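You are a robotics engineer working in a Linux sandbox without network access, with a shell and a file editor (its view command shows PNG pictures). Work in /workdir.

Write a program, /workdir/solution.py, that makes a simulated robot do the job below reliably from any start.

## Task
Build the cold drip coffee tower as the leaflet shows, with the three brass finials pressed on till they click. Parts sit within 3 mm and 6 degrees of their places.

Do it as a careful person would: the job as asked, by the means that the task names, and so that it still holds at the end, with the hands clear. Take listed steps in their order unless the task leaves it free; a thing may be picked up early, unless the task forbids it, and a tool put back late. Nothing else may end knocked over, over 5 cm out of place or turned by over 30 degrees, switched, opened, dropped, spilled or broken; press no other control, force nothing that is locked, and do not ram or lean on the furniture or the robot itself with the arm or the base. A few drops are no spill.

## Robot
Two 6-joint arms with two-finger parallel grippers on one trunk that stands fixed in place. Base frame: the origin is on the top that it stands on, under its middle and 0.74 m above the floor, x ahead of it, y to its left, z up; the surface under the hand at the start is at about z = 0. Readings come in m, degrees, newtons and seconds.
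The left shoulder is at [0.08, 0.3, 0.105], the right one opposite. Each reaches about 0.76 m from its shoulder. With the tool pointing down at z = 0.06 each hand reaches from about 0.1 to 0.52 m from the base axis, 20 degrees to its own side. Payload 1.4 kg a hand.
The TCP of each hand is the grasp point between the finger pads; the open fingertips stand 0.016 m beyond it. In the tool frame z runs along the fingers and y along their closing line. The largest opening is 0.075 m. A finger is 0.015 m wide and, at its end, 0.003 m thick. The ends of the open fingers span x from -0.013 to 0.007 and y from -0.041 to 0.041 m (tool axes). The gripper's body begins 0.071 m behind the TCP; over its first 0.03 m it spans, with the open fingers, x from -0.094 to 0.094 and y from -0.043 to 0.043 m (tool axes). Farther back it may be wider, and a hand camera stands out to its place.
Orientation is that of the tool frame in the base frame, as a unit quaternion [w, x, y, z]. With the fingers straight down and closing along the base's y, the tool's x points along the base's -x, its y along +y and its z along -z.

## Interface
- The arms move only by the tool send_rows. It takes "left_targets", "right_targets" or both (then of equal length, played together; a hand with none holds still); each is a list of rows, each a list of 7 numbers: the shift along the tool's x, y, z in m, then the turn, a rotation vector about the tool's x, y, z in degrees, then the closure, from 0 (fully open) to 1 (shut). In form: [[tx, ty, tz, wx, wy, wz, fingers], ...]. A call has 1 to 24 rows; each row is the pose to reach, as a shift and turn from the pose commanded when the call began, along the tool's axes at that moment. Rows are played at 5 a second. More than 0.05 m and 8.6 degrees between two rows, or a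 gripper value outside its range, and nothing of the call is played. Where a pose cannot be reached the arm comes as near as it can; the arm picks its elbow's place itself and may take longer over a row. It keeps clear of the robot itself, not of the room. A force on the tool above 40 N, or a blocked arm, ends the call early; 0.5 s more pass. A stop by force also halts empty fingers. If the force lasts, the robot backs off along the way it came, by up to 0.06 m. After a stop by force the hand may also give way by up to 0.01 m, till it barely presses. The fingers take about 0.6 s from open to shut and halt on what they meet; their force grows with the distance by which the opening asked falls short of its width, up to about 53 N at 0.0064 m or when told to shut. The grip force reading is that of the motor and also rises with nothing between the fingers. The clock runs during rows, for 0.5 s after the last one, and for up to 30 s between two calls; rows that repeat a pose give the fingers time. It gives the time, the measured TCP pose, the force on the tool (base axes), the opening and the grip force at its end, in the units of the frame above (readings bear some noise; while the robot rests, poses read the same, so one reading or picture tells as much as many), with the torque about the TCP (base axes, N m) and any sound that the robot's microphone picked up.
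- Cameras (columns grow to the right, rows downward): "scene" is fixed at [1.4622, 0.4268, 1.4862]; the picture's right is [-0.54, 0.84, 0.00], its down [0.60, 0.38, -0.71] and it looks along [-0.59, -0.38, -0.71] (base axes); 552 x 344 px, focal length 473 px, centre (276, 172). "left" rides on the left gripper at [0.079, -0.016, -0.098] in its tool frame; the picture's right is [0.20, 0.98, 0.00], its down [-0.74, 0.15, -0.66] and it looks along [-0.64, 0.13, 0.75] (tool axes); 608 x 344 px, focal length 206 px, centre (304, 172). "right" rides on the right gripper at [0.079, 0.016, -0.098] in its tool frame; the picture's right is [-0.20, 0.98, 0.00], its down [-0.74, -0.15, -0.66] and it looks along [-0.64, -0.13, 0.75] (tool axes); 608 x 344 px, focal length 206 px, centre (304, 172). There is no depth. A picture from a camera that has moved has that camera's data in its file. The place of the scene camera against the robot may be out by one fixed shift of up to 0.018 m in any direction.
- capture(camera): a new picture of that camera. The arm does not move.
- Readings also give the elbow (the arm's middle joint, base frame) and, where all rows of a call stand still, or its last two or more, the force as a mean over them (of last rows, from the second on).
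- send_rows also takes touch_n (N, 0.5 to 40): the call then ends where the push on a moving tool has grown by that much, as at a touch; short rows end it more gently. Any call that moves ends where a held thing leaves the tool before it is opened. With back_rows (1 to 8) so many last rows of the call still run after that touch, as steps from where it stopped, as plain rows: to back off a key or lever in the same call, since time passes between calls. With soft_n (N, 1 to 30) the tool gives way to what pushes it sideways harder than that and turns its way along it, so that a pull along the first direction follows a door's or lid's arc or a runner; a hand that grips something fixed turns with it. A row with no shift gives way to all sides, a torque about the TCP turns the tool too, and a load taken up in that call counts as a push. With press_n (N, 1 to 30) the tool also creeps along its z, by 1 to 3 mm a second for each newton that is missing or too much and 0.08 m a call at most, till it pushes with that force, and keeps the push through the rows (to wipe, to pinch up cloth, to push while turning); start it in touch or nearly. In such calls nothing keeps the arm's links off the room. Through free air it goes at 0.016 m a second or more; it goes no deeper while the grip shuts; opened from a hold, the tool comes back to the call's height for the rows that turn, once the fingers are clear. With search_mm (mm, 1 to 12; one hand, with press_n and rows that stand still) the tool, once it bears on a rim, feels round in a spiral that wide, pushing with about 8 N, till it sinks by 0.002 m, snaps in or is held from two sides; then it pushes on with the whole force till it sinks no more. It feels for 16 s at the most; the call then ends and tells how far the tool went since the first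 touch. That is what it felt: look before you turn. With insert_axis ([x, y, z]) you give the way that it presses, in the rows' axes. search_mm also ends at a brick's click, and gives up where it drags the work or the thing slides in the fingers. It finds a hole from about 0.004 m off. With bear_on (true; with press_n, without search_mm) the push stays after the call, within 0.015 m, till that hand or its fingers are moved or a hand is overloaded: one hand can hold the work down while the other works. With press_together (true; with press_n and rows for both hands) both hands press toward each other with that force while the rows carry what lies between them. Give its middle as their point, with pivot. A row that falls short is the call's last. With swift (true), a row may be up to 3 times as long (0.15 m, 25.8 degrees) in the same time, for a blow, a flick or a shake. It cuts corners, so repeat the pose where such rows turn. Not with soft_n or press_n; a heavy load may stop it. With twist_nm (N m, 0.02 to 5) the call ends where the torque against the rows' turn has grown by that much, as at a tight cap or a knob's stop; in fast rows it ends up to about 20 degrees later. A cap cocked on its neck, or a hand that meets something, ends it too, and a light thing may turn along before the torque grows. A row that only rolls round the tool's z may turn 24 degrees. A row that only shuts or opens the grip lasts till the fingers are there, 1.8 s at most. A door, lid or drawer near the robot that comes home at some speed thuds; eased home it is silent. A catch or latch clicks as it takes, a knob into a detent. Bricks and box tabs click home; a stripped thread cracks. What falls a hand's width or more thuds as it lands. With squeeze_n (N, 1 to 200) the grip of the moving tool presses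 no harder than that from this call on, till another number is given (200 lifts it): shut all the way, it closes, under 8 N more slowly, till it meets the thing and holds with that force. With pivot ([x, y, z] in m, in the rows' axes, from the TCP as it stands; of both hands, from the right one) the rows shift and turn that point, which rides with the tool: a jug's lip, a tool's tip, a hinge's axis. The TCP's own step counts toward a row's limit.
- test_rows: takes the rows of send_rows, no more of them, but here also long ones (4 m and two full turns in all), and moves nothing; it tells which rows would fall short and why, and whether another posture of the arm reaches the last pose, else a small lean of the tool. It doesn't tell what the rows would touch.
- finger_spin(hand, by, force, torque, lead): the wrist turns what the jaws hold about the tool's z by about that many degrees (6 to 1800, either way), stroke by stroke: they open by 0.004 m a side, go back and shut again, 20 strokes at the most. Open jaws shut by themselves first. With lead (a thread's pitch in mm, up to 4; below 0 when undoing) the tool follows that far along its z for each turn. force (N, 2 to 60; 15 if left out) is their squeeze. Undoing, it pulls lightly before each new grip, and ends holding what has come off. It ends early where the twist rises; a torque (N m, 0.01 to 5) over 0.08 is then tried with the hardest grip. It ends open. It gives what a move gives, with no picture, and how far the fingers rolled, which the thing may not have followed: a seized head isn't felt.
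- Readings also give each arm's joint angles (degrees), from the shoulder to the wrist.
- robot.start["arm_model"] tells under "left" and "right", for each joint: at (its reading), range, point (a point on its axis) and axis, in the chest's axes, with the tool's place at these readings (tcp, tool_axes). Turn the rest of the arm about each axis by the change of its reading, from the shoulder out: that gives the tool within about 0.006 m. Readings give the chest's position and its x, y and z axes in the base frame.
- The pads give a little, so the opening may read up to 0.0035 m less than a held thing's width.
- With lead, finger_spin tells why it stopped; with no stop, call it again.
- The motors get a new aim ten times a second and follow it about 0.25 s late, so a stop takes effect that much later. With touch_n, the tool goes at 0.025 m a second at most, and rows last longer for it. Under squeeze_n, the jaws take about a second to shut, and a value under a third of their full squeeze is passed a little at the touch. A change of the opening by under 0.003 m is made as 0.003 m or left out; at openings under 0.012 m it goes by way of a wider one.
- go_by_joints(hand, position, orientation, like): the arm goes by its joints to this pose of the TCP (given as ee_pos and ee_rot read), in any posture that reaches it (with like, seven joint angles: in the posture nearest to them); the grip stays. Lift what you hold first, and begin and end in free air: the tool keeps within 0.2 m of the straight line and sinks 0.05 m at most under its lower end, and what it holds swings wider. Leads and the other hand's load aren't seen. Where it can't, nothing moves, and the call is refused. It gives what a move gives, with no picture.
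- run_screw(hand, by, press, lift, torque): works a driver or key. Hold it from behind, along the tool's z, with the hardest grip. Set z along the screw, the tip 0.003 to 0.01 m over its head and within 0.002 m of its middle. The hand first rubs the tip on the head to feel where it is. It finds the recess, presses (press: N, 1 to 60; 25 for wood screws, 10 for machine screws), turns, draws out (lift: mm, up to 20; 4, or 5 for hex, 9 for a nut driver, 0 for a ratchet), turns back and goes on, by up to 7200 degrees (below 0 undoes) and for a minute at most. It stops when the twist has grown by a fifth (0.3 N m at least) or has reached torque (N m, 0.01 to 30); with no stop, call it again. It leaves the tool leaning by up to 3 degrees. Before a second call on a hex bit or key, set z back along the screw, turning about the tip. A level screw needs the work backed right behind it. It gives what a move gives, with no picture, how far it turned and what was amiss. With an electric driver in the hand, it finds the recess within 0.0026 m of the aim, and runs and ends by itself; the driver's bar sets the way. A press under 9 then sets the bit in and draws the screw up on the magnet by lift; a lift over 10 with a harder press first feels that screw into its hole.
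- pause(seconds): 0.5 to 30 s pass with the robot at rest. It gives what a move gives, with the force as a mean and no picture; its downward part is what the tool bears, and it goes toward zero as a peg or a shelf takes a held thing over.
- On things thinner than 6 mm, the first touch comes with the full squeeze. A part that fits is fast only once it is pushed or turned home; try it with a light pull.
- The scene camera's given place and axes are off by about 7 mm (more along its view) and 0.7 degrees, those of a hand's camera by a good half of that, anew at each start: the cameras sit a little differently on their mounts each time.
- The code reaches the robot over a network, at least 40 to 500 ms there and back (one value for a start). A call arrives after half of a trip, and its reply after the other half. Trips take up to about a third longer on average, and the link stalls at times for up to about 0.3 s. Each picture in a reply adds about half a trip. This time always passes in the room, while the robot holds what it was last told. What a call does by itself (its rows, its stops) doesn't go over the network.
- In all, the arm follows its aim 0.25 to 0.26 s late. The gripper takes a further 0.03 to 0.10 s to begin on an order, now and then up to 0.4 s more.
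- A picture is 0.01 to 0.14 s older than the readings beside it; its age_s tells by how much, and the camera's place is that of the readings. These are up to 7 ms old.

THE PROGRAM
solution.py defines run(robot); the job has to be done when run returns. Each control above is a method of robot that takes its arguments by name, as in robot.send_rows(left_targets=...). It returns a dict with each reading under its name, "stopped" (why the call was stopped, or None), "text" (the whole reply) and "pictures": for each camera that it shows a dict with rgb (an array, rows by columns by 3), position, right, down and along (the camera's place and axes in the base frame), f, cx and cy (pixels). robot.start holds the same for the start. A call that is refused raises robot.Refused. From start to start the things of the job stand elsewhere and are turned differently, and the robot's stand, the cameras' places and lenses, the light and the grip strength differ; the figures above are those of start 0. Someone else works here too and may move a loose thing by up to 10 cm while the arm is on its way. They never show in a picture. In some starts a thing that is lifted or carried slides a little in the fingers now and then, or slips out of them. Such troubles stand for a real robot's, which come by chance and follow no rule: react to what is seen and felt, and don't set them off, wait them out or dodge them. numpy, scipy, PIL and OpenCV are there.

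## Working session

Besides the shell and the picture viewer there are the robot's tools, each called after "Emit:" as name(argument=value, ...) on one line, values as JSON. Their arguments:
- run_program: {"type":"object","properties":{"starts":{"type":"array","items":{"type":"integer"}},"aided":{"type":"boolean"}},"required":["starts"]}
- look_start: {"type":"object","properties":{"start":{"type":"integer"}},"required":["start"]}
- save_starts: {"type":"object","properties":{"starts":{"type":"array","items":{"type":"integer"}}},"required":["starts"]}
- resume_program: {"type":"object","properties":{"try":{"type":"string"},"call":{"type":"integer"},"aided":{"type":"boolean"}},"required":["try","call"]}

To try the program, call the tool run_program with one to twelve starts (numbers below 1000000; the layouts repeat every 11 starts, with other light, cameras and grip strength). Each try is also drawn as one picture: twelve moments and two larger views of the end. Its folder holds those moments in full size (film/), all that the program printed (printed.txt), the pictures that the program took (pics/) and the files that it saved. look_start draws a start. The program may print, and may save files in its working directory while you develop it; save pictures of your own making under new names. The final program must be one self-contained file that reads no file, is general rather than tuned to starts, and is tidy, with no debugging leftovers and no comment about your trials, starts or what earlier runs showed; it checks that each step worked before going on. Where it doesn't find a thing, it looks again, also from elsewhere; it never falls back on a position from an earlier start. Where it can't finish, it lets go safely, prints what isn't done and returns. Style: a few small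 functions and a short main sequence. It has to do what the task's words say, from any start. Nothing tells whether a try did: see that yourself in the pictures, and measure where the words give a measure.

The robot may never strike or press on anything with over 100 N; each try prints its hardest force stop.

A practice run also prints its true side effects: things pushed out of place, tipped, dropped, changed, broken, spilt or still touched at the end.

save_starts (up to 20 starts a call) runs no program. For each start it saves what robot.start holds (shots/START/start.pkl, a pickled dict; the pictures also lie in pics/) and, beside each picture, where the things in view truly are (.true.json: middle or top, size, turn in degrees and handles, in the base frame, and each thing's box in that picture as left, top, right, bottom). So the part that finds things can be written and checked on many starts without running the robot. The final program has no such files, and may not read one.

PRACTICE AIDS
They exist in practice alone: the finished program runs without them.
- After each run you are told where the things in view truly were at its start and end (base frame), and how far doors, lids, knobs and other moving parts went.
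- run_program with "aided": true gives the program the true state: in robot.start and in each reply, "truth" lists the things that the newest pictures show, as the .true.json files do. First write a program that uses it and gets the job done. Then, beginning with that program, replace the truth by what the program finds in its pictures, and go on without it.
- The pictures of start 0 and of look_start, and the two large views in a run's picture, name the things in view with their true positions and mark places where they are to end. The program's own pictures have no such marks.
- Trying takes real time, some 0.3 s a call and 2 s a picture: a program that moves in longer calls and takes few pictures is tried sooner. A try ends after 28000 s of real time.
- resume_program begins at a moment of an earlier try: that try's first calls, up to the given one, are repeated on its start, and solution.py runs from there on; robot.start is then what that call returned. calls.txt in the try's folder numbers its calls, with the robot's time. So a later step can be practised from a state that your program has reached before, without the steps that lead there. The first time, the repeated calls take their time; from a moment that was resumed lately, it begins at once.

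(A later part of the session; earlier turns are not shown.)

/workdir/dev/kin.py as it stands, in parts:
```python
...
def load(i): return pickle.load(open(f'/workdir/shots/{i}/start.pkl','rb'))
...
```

View /workdir/v/b.png

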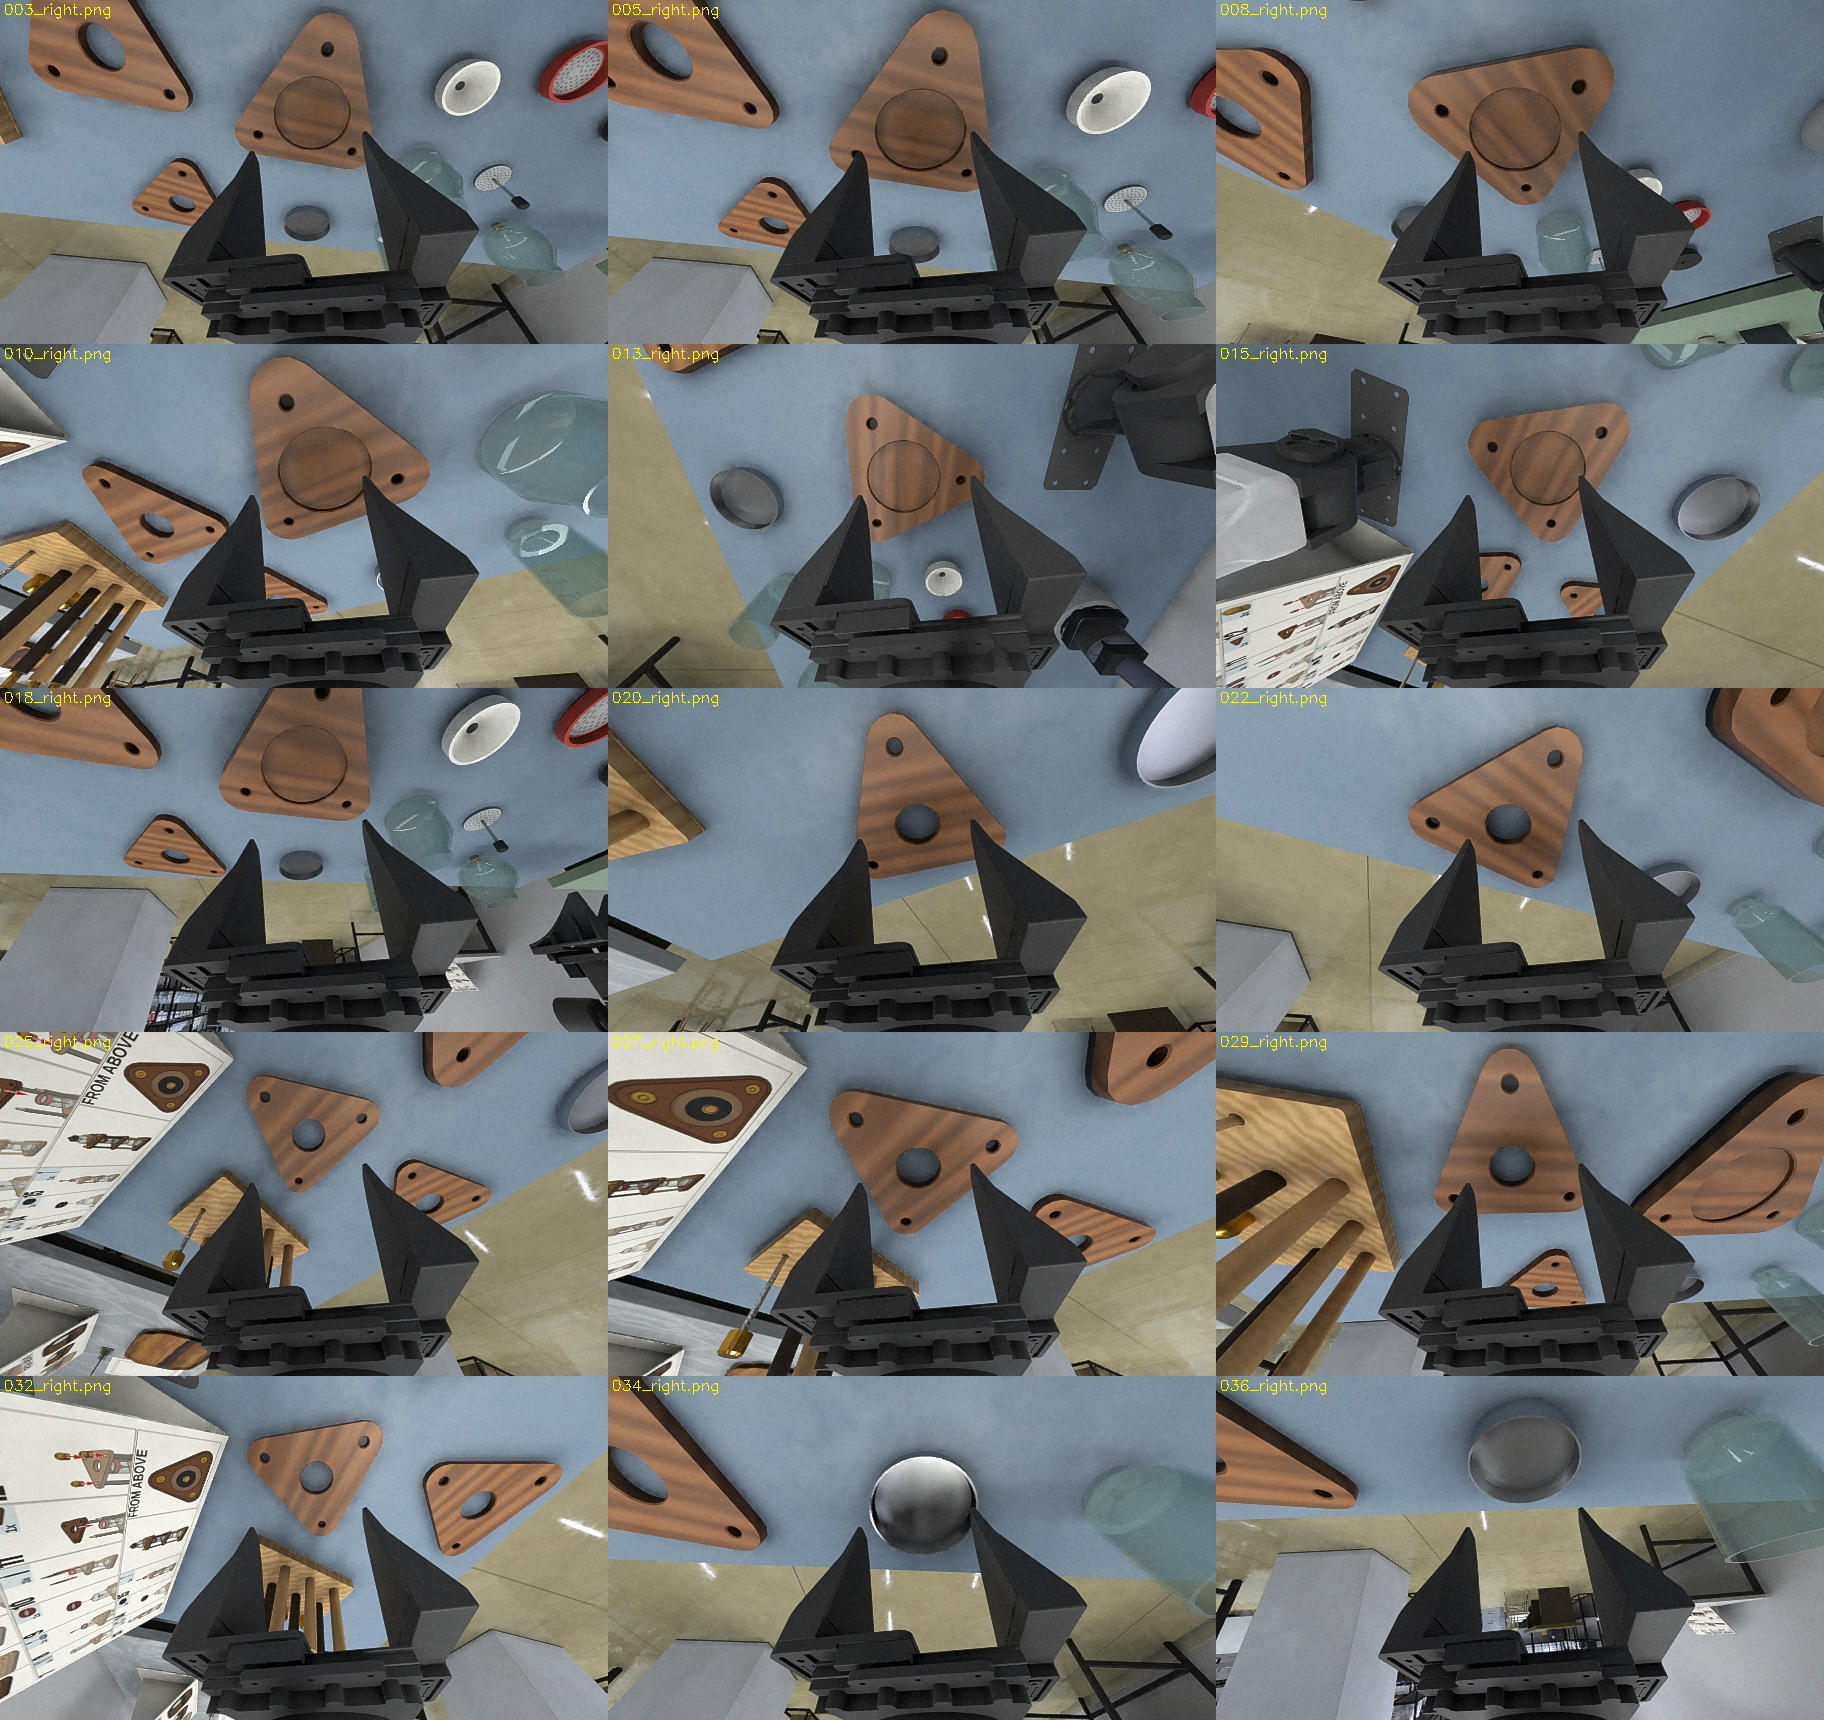

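View /workdir/v/c.png

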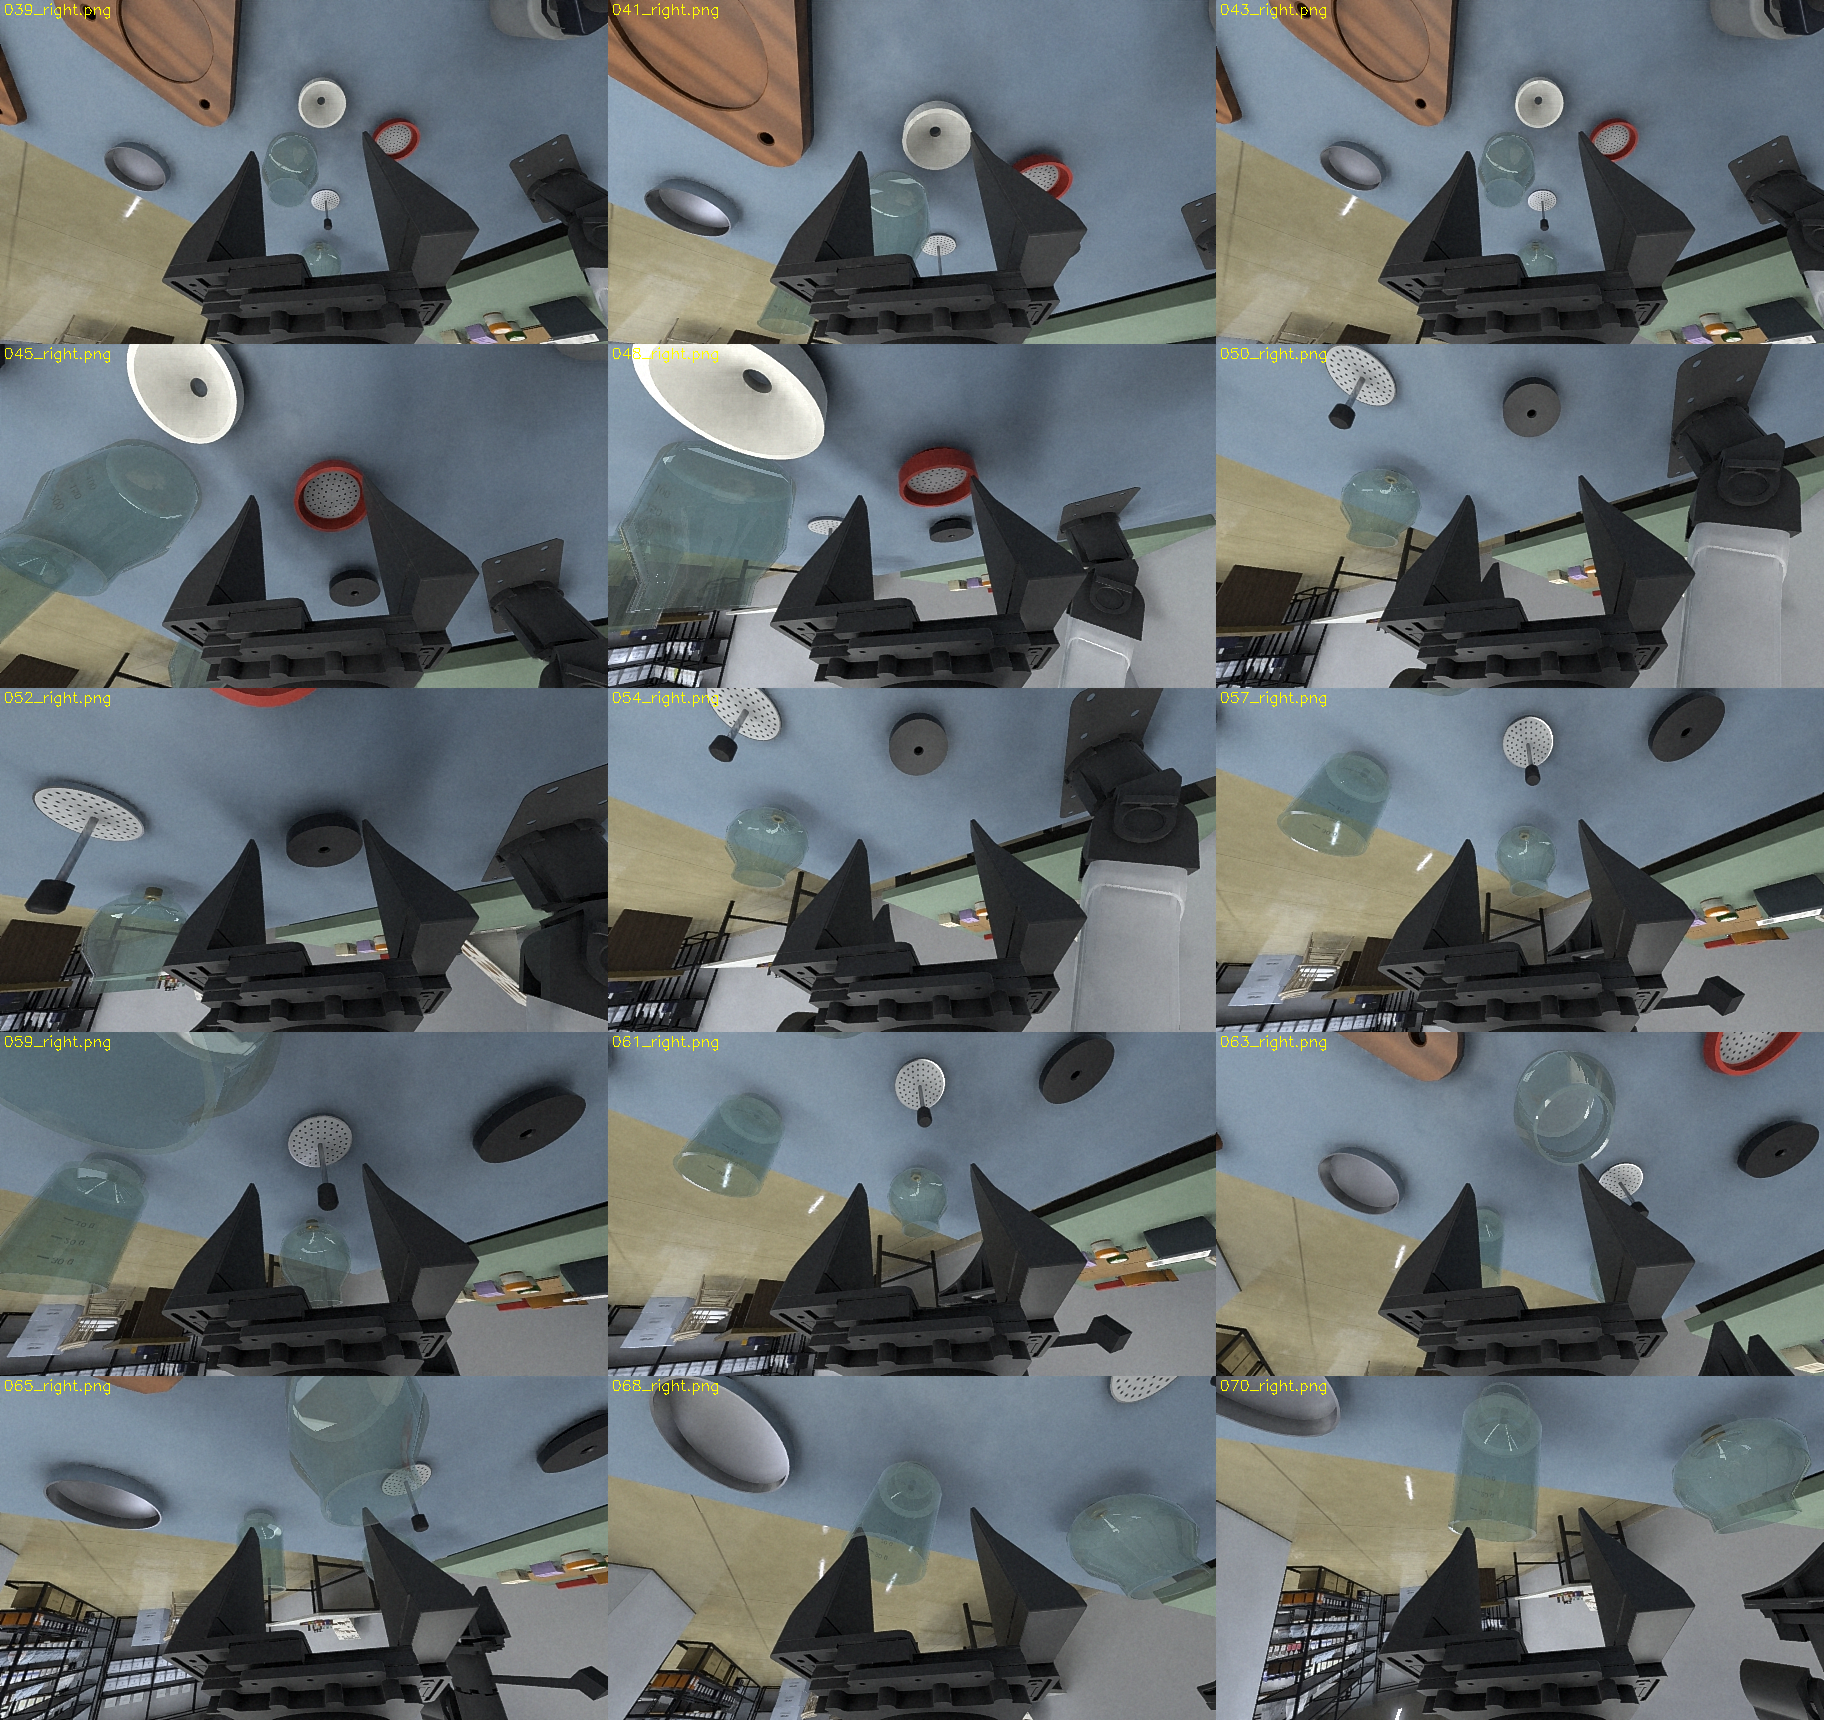

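View /workdir/v/a.png

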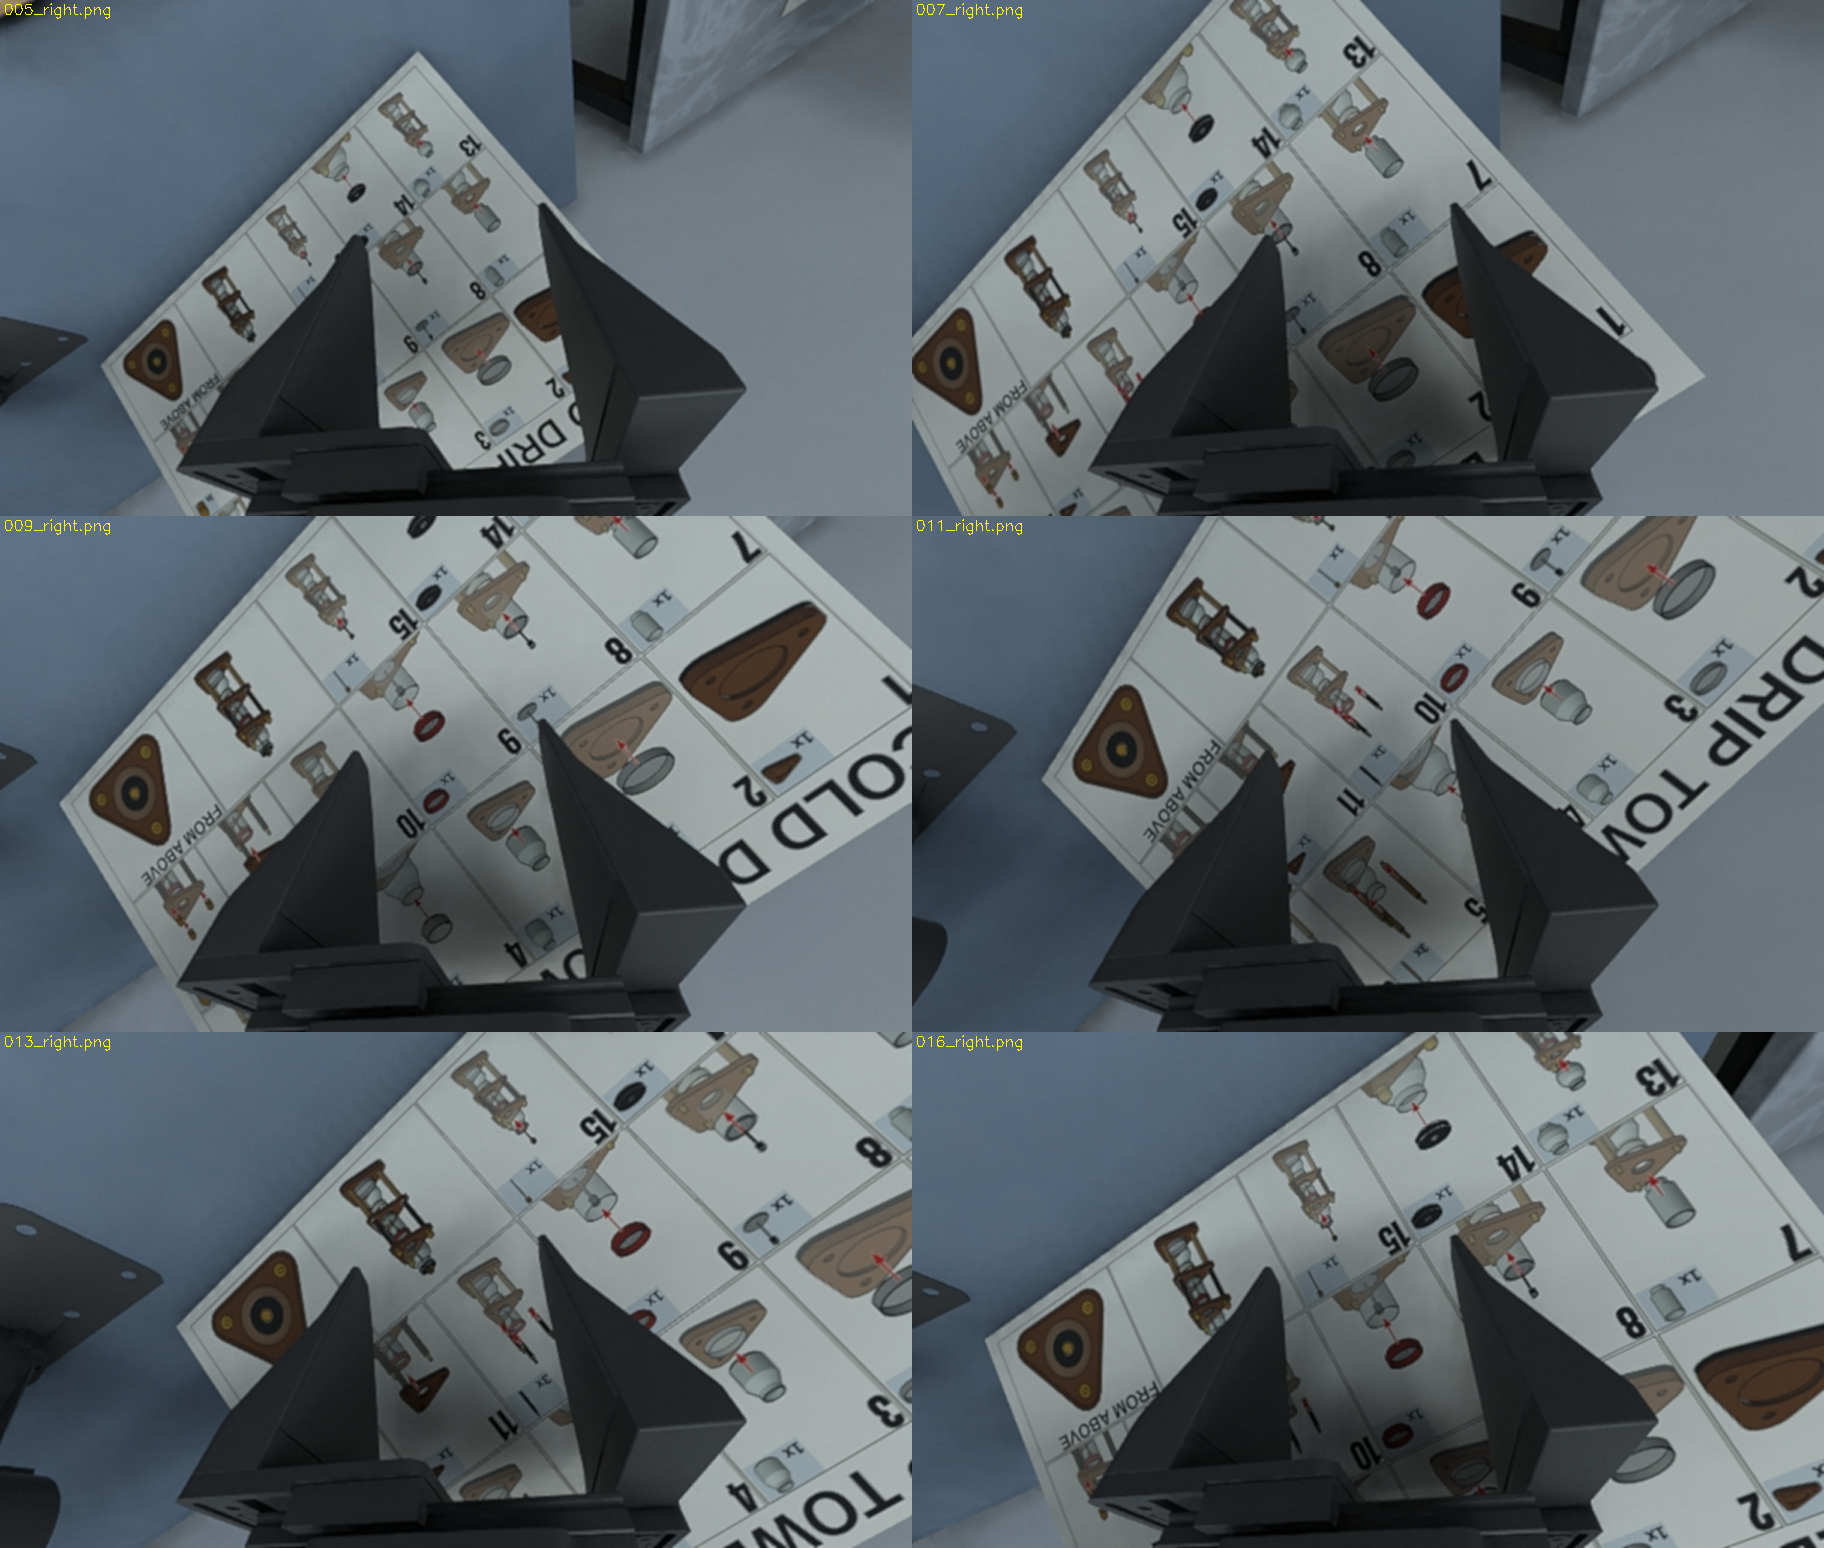

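```bash
cd /workdir && df -h /workdir | tail -1 && python3 - <<'E'
import pickle,numpy as np,json,glob
L=pickle.load(open('runs/006_start4/log.pkl','rb'))
r=L[3][2]; print([k for k in r]); print(r['text'][:1500])
st=pickle.load(open('shots/0/start.pkl','rb'))
print(json.dumps(json.load(open(glob.glob('shots/0/pics/*scene.true.json')[0])))[:1500])
E
cat runs/006_start4/calls.txt | head -8; cat dev/e4.py; sed -n 1,60p runs/006_start4/printed.txt
```

```text
/dev/vda        252G  1.8G   80G   3% /
['stopped', 'text', 'time_s', 'left_ee_pos', 'left_ee_rot', 'left_ft_force', 'left_mean force', 'left_ft_torque', 'left_opening', 'left_grip_force', 'left_joint angles', 'left_elbow', 'right_ee_pos', 'right_ee_rot', 'right_ft_force', 'right_mean force', 'right_ft_torque', 'right_opening', 'right_grip_force', 'right_joint angles', 'right_elbow', "right joints allow a turn about the tool's z of", 'chest position', 'chest axes', 'pictures']
time_s: 4.2
left_ee_pos: [0.3978, 0.2971, 0.1031]
left_ee_rot: [-0.01, 0.0, 1.0, -0.002]
left_ft_force: [0.6, 0.8, -0.4]
left_mean force: [0.04, -0.15, 0.0]
left_ft_torque: [-0.01, -0.02, -0.03]
left_opening: 0.075
left_grip_force: 0.0
left_joint angles: [0.4, 25.7, 0.0, 78.2, 77.3, 89.8, 0.3]
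left_elbow: [0.1939, 0.2991, 0.3429]
right_ee_pos: [0.3599, -0.2987, 0.2197]
right_ee_rot: [0.255, -0.002, 0.967, 0.002]
right_ft_force: [0.5, -0.2, 0.9]
right_mean force: [0.74, 0.24, 0.69]
right_ft_torque: [-0.01, 0.0, -0.02]
right_opening: 0.075
right_grip_force: 0.1
right_joint angles: [0.1, -8.3, 0.0, 92.5, 66.2, 89.8, -0.1]
right_elbow: [0.042, -0.2999, 0.3659]
right joints allow a turn about the tool's z of: [120.0, -120.0]
chest position: [-0.0, -0.0001, 0.105]
chest axes: [[1.0, 0.0, 0.0], [0.0, 1.0, 0.0], [0.0, 0.0, 1.0]]
{"time_s": 0.0, "things": [{"name": "tower base", "centre": [0.26, -0.222, 0.012], "size": [0.173, 0.157, 0.024], "yaw": 88.0, "tilt": 0, "foot_top_z": [0.0, 0.024], "box": [272, 176, 310, 210]}, {"name": "drip dish", "centre": [0.482, -0.194, 0.008], "size": [0.081, 0.081, 0.016], "yaw": 124.0, "tilt": 0, "foot_top_z": [0.0, 0.016], "box": [264, 219, 285, 238]}, {"name": "small carafe", "centre": [0.336, -0.058, 0.044], "size": [0.07, 0.07, 0.088], "yaw": 60.0, "tilt": 0, "foot_top_z": [0.0, 0.088], "box": [313, 201, 332, 226]}, {"name": "white funnel", "centre": [0.221, -0.066, 0.012], "size": [0.052, 0.052, 0.024], "yaw": 111.0, "tilt": 0, "foot_top_z": [0.0, 0.024], "box": [327, 192, 341, 204]}, {"name": "pale post", "centre": [0.345, -0.621, 0.091], "size": [0.018, 0.018, 0.165], "yaw": 77.0, "tilt": 0, "foot_top_z": [0.008, 0.173], "box": [204, 139, 211, 167]}, {"name": "dark post", "centre": [0.334, -0.67, 0.091], "size": [0.018, 0.018, 0.137], "yaw": 77.0, "tilt": 0, "foot_top_z": [0.022, 0.159], "box": [197, 137, 204, 162]}, {"name": "pale post", "centre": [0.297, -0.61, 0.091], "size": [0.018, 0.018, 0.165], "yaw": 77.0, "tilt": 0, "foot_top_z": [0.008, 0.173], "box": [213, 134, 220, 162]}, {"name": "dark post", "centre": [0.285, -0.659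, 0.091], "size": [0.018, 0.018, 0.137], "yaw": 77.0, "tilt": 0, "foot_top_z": [0.022, 0.159], "box": [206, 131, 213, 156]}, {"name": "pale post", "centre": [0.248, -0.599, 0.091], "size": [0.018, 0.018, 0.165], "yaw": 77.0, "tilt": 0
1 1.6 s send_rows
2 2.9 s send_rows
3 4.2 s send_rows
4 5.4 s send_rows
5 6.7 s send_rows
6 10.4 s pause
7 11.2 s send_rows
8 12.1 s send_rows
def qrow(b,h,qs,**kw):
    return b.play(h,[fk(h,q) for q in qs],**kw)
def show(b,h,qc,tag):
    r=b.r; qr,_=ik(h,*b.pose(h))
    print(tag,'e',np.round(qc-qr,2),'qr-q',np.round(qr-b.q(h),2),'F',r[h+'_ft_force'],r[h+'_ft_torque'],'p',r[h+'_ee_pos'],round(r['time_s'],1))
def run(robot):
    b=Bot(robot); h='right'
    b.line(h,[0.36,-0.3,0.22],tool(0,30)); print(b.r['text'])
    q0,_=ik(h,*b.cmd[h]); show(b,h,q0,'arr')
    for k in range(4):
        qrow(b,h,[q0]*3); show(b,h,q0,'hold')
    b.call('pause',seconds=3); show(b,h,q0,'pause')
    for j in range(6):
        for d in [0.2,0.4,0.6,0.8,1.0,1.2,1.0,0.8,0.6,0.4,0.2,0]:
            q=q0.copy(); q[j]+=d; qrow(b,h,[q]); show(b,h,q0,f'j{j} {d}')
    b.save()
time_s: 1.6
left_ee_pos: [0.3978, 0.2971, 0.1031]
left_ee_rot: [-0.01, 0.0, 1.0, -0.002]
left_ft_force: [-0.2, -0.2, 0.4]
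left_ft_torque: [0.01, -0.01, -0.02]
left_opening: 0.075
left_grip_force: 0.1
left_joint angles: [0.4, 25.7, 0.0, 78.2, 77.3, 89.8, 0.3]
left_elbow: [0.1939, 0.2991, 0.3429]
right_ee_pos: [0.3599, -0.2987, 0.2198]
right_ee_rot: [0.255, -0.002, 0.967, 0.001]
right_ft_force: [2.0, 0.4, 2.4]
right_ft_torque: [0.04, 0.04, 0.05]
right_opening: 0.075
right_grip_force: 0.0
right_joint angles: [0.2, -8.3, 0.0, 92.5, 66.2, 89.9, -0.1]
right_elbow: [0.042, -0.2999, 0.3659]
right joints allow a turn about the tool's z of: [120.0, -120.0]
chest position: [-0.0, -0.0001, 0.105]
chest axes: [[1.0, 0.0, 0.0], [0.0, 1.0, 0.0], [0.0, 0.0, 1.0]]
arr e [-0.21 -0.39  0.44 -0.5   0.06  0.01] qr-q [0.01 0.01 0.   0.04 0.04 0.09] F [2.0, 0.4, 2.4] [0.04, 0.04, 0.05] p [0.3599, -0.2987, 0.2198] 1.6
hold e [-0.14 -0.39  0.44 -0.5   0.21  0.04] qr-q [ 0.04 -0.09  0.    0.04 -0.01  0.06] F [0.7, 0.0, 0.3] [-0.01, 0.01, 0.01] p [0.3599, -0.2987, 0.2198] 2.9
hold e [-0.14 -0.39  0.41 -0.47  0.21  0.04] qr-q [ 0.04  0.    0.03  0.02 -0.01  0.06] F [0.5, -0.2, 0.9] [-0.01, 0.0, -0.02] p [0.3599, -0.2987, 0.2197] 4.2
hold e [-0.14 -0.39  0.41 -0.47  0.21  0.04] qr-q [ 0.04  0.    0.03  0.02 -0.01  0.06] F [1.2, -0.6, 0.7] [0.01, -0.01, 0.0] p [0.3599, -0.2987, 0.2197] 5.4
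hold e [-0.14 -0.39  0.41 -0.47  0.21  0.04] qr-q [ 0.04  0.    0.03  0.02 -0.01  0.06] F [-0.1, -0.7, 0.7] [0.0, 0.02, 0.01] p [0.3599, -0.2987, 0.2197] 6.7
pause e [-0.14 -0.36  0.36 -0.45  0.21  0.04] qr-q [ 0.04 -0.03 -0.02 -0.   -0.01  0.06] F [1.2, -0.3, 0.4] [0.04, 0.02, 0.03] p [0.3598, -0.2987, 0.2196] 10.4
j0 0.2 e [-0.14 -0.36  0.36 -0.45  0.21  0.04] qr-q [ 0.04 -0.03 -0.02 -0.   -0.01  0.06] F [-0.2, 0.2, 1.1] [0.01, 0.01, -0.03] p [0.3598, -0.2987, 0.2196] 11.2
j0 0.4 e [-0.29 -0.36  0.28 -0.38  0.16  0.02] qr-q [-0.01 -0.03  0.06 -0.07  0.04 -0.02] F [0.3, 0.0, 1.2] [-0.03, 0.02, 0.02] p [0.3599, -0.298, 0.2193] 12.1
j0 0.6 e [-0.51  0.04  0.   -0.13 -0.02 -0.03] qr-q [ 0.01 -0.02 -0.06  0.07  0.02  0.03] F [-1.6, 0.1, -0.6] [-0.02, -0.05, -0.05] p [0.3594, -0.2974, 0.22] 13.0
j0 0.8 e [-0.87 -0.    0.01 -0.1  -0.17 -0.23] qr-q [ 0.07  0.02 -0.07  0.04  0.07  0.03] F [-0.7, -0.9, -0.5] [0.03, 0.0, 0.01] p [0.3596, -0.2958, 0.2199] 13.9
j0 1.0 e [-0.83 -0.02  0.03 -0.1   0.07  0.22] qr-q [ 0.03  0.04 -0.09  0.04  0.03  0.08] F [-0.8, -0.3, -1.8] [0.03, 0.0, 0.03] p [0.3597, -0.2956, 0.2199] 14.8
j0 1.2 e [-1.02 -0.02  0.   -0.07  0.12  0.13] qr-q [ 0.02  0.04 -0.06  0.02 -0.02 -0.03] F [-0.9, -1.5, 0.3] [0.0, 0.0, 0.02] p [0.3597, -0.2944, 0.2198] 15.6
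j0 1.0 e [-0.84 -0.05  0.   -0.04  0.18  0.18] qr-q [ 0.04 -0.03 -0.06 -0.01  0.02  0.02] F [1.2, 0.1, 1.2] [0.0, 0.02, -0.01] p [0.3599, -0.2952, 0.2197] 16.5
j0 0.8 e [-0.85 -0.05  0.   -0.04  0.06  0.2 ] qr-q [ 0.05 -0.03 -0.06 -0.01  0.14  0.  ] F [-0.1, 0.2, 0.1] [0.02, 0.02, 0.02] p [0.3599, -0.2955, 0.2197] 17.4
j0 0.6 e [-0.81 -0.16  0.13 -0.18 -0.   -0.1 ] qr-q [ 0.01  0.07 -0.19  0.12  0.1   0.1 ] F [0.1, 0.6, -0.9] [0.0, 0.01, 0.01] p [0.3599, -0.2957, 0.2197] 18.3
j0 0.4 e [-0.54 -0.02 -0.05 -0.02  0.1   0.03] qr-q [ 0.04 -0.06 -0.01 -0.03  0.    0.07] F [-0.2, 0.3, -0.2] [0.01, 0.0, -0.02] p [0.3598, -0.2969, 0.2196] 19.1
j0 0.2 e [-0.35 -0.08  0.15 -0.16  0.03  0.  ] qr-q [ 0.05 -0.   -0.01  0.    0.07 -0.  ] F [1.0, 0.5, 1.4] [0.02, 0.0, -0.02] p [0.3599, -0.2981, 0.2202] 20.0
j0 0 e [-0.03 -0.08  0.19 -0.21  0.12  0.05] qr-q [ 0.03 -0.01 -0.05  0.05 -0.02  0.05] F [0.2, -0.1, -1.0] [0.0, -0.01, -0.04] p [0.3598, -0.2995, 0.2204] 20.9
j1 0.2 e [-0.01 -0.04  0.08 -0.02  0.13  0.07] qr-q [ 0.01 -0.04  0.06 -0.04 -0.03  0.03] F [2.3, 0.3, 2.1] [0.02, 0.06, -0.07] p [0.3602, -0.2996, 0.2202] 21.8
j1 0.4 e [-0.1  -0.14  0.2  -0.15  0.09 -0.01] qr-q [ 0.   -0.04 -0.06  0.09  0.01  0.11] F [-0.4, 0.2, 0.4] [-0.01, 0.03, -0.02] p [0.3602, -0.2992, 0.2202] 22.6
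j1 0.6 e [-0.15 -0.57  0.16 -0.04  0.1   0.07] qr-q [-0.05 -0.01 -0.02 -0.02 -0.1   0.03] F [0.1, -0.3, 0.4] [0.0, 0.04, 0.04] p [0.3614, -0.299, 0.218] 23.5
j1 0.8 e [-0.   -0.51 -0.04  0.1   0.03  0.11] qr-q [ 0.   -0.07  0.08 -0.05  0.07 -0.01] F [3.7, -0.1, 2.0] [0.0, 0.08, -0.05] p [0.3613, -0.3, 0.2174] 24.4
j1 1.0 e [-0.13 -1.06  0.04 -0.02 -0.01  0.11] qr-q [ 0.03 -0.03  0.1  -0.04  0.01 -0.01] F [-0.8, 0.1, -0.7] [-0.01, -0.02, -0.01] p [0.3621, -0.2994, 0.215] 25.3
j1 1.2 e [-0.11 -1.06  0.07 -0.04  0.    0.12] qr-q [ 0.01 -0.02 -0.03 -0.01  0.1  -0.02] F [-0.3, -0.4, 0.1] [0.03, 0.03, 0.0] p [0.3621, -0.2995, 0.2151] 26.1
j1 1.0 e [-0.11 -1.06  0.07 -0.04  0.    0.12] qr-q [ 0.01 -0.02  0.07 -0.01  0.1  -0.02] F [0.4, 0.0, -0.3] [0.0, -0.03, 0.01] p [0.3621, -0.2995, 0.2151] 27.0
j1 0.8 e [-0.09 -1.02  0.18 -0.19  0.01  0.14] qr-q [-0.01 -0.06  0.06  0.04  0.09 -0.04] F [-0.8, -0.2, 0.0] [0.0, -0.02, 0.02] p [0.3617, -0.2996, 0.2157] 27.9
j1 0.6 e [ 0.15 -0.82  0.08  0.07  0.3   0.07] qr-q [ 0.05 -0.06  0.06 -0.02  0.    0.03] F [-2.3, 0.6, -3.1] [0.0, -0.03, -0.04] p [0.3621, -0.3, 0.2165] 28.8
j1 0.4 e [ 0.13 -0.84  0.14  0.02  0.29  0.06] qr-q [-0.03 -0.05  0.    0.02  0.01  0.04] F [0.4, 0.3, 0.4] [0.02, 0.0, -0.02] p [0.3621, -0.2999, 0.2167] 29.7
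j1 0.2 e [-0.06 -0.21 -0.09  0.1   0.14  0.14] qr-q [-0.04 -0.07  0.03 -0.05 -0.14 -0.14] F [1.8, 0.1, 0.6] [0.0, 0.03, 0.0] p [0.3606, -0.2994, 0.2186] 30.5
j1 0 e [-0.13 -0.33  0.05 -0.07 -0.04 -0.01] qr-q [ 0.03  0.04 -0.11  0.11  0.04  0.01] F [-0.1, -0.7, 0.1] [0.0, 0.02, 0.0] p [0.3605, -0.2994, 0.2186] 31.4
j2 0.2 e [-0.18 -0.1  -0.24  0.13 -0.03  0.07] qr-q [-0.02 -0.09  0.08  0.02  0.03 -0.07] F [-1.3, -1.7, -1.5] [0.08, 0.02, 0.07] p [0.3601, -0.2992, 0.2184] 32.3
j2 0.4 e [-0.18 -0.04 -0.53  0.12 -0.03  0.07] qr-q [ 0.08 -0.04  0.07  0.02  0.03 -0.07] F [-0.4, -0.9, -0.2] [0.02, -0.01, 0.06] p [0.3592, -0.2992, 0.217] 33.2
j2 0.6 e [-0.04 -0.03 -0.52  0.09  0.12  0.05] qr-q [-0.06 -0.05  0.06 -0.05 -0.12 -0.05] F [0.8, 0.6, 1.1] [-0.02, 0.01, -0.04] p [0.3591, -0.2995, 0.2171] 34.0
j2 0.8 e [-0.07 -0.06 -0.6  -0.04 -0.    0.05] qr-q [-0.03 -0.02 -0.06 -0.01  0.   -0.05] F [-0.2, -0.5, -0.3] [0.01, -0.01, 0.0] p [0.3584, -0.2997, 0.2163] 34.9
j2 1.0 e [-0.13 -0.08 -0.76  0.03 -0.04 -0.01] qr-q [ 0.03 -0.    0.    0.02  0.04  0.01] F [-1.5, -0.6, 0.9] [0.03, -0.02, 0.01] p [0.3583, -0.2994, 0.2154] 35.8
j2 1.2 e [ 0.07 -0.1  -1.16  0.08  0.   -0.05] qr-q [ 0.03  0.02 -0.1   0.07  0.1   0.05] F [-0.5, 0.1, -1.3] [-0.04, -0.04, -0.02] p [0.3575, -0.3003, 0.2132] 36.7
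j2 1.0 e [ 0.13 -0.14 -0.88 -0.02  0.07  0.12] qr-q [-0.03 -0.05  0.02 -0.04 -0.07 -0.02] F [1.4, 0.4, 0.5] [0.0, -0.02, -0.01] p [0.3579, -0.3006, 0.2144] 37.6
j2 0.8 e [-0.02 -0.28 -0.62 -0.14  0.02  0.09] qr-q [ 0.02 -0.    0.06 -0.02 -0.02  0.01] F [-0.6, -0.5, -1.3] [-0.02, -0.01, 0.01] p [0.3584, -0.2999, 0.215] 38.5
j2 0.6 e [ 0.17 -0.19 -0.55  0.06  0.19  0.12] qr-q [ 0.03  0.   -0.01 -0.02  0.01  0.08] F [0.8, -0.5, -0.8] [-0.01, -0.04, -0.01] p [0.3592, -0.3004, 0.2161] 39.3
j2 0.4 e [ 0.17 -0.2  -0.56  0.09  0.19  0.12] qr-q [ 0.03  0.02  0.   -0.05  0.01  0.08] F [-0.7, -0.3, -0.1] [-0.01, -0.04, -0.01] p [0.3593, -0.3004, 0.216] 40.2
```

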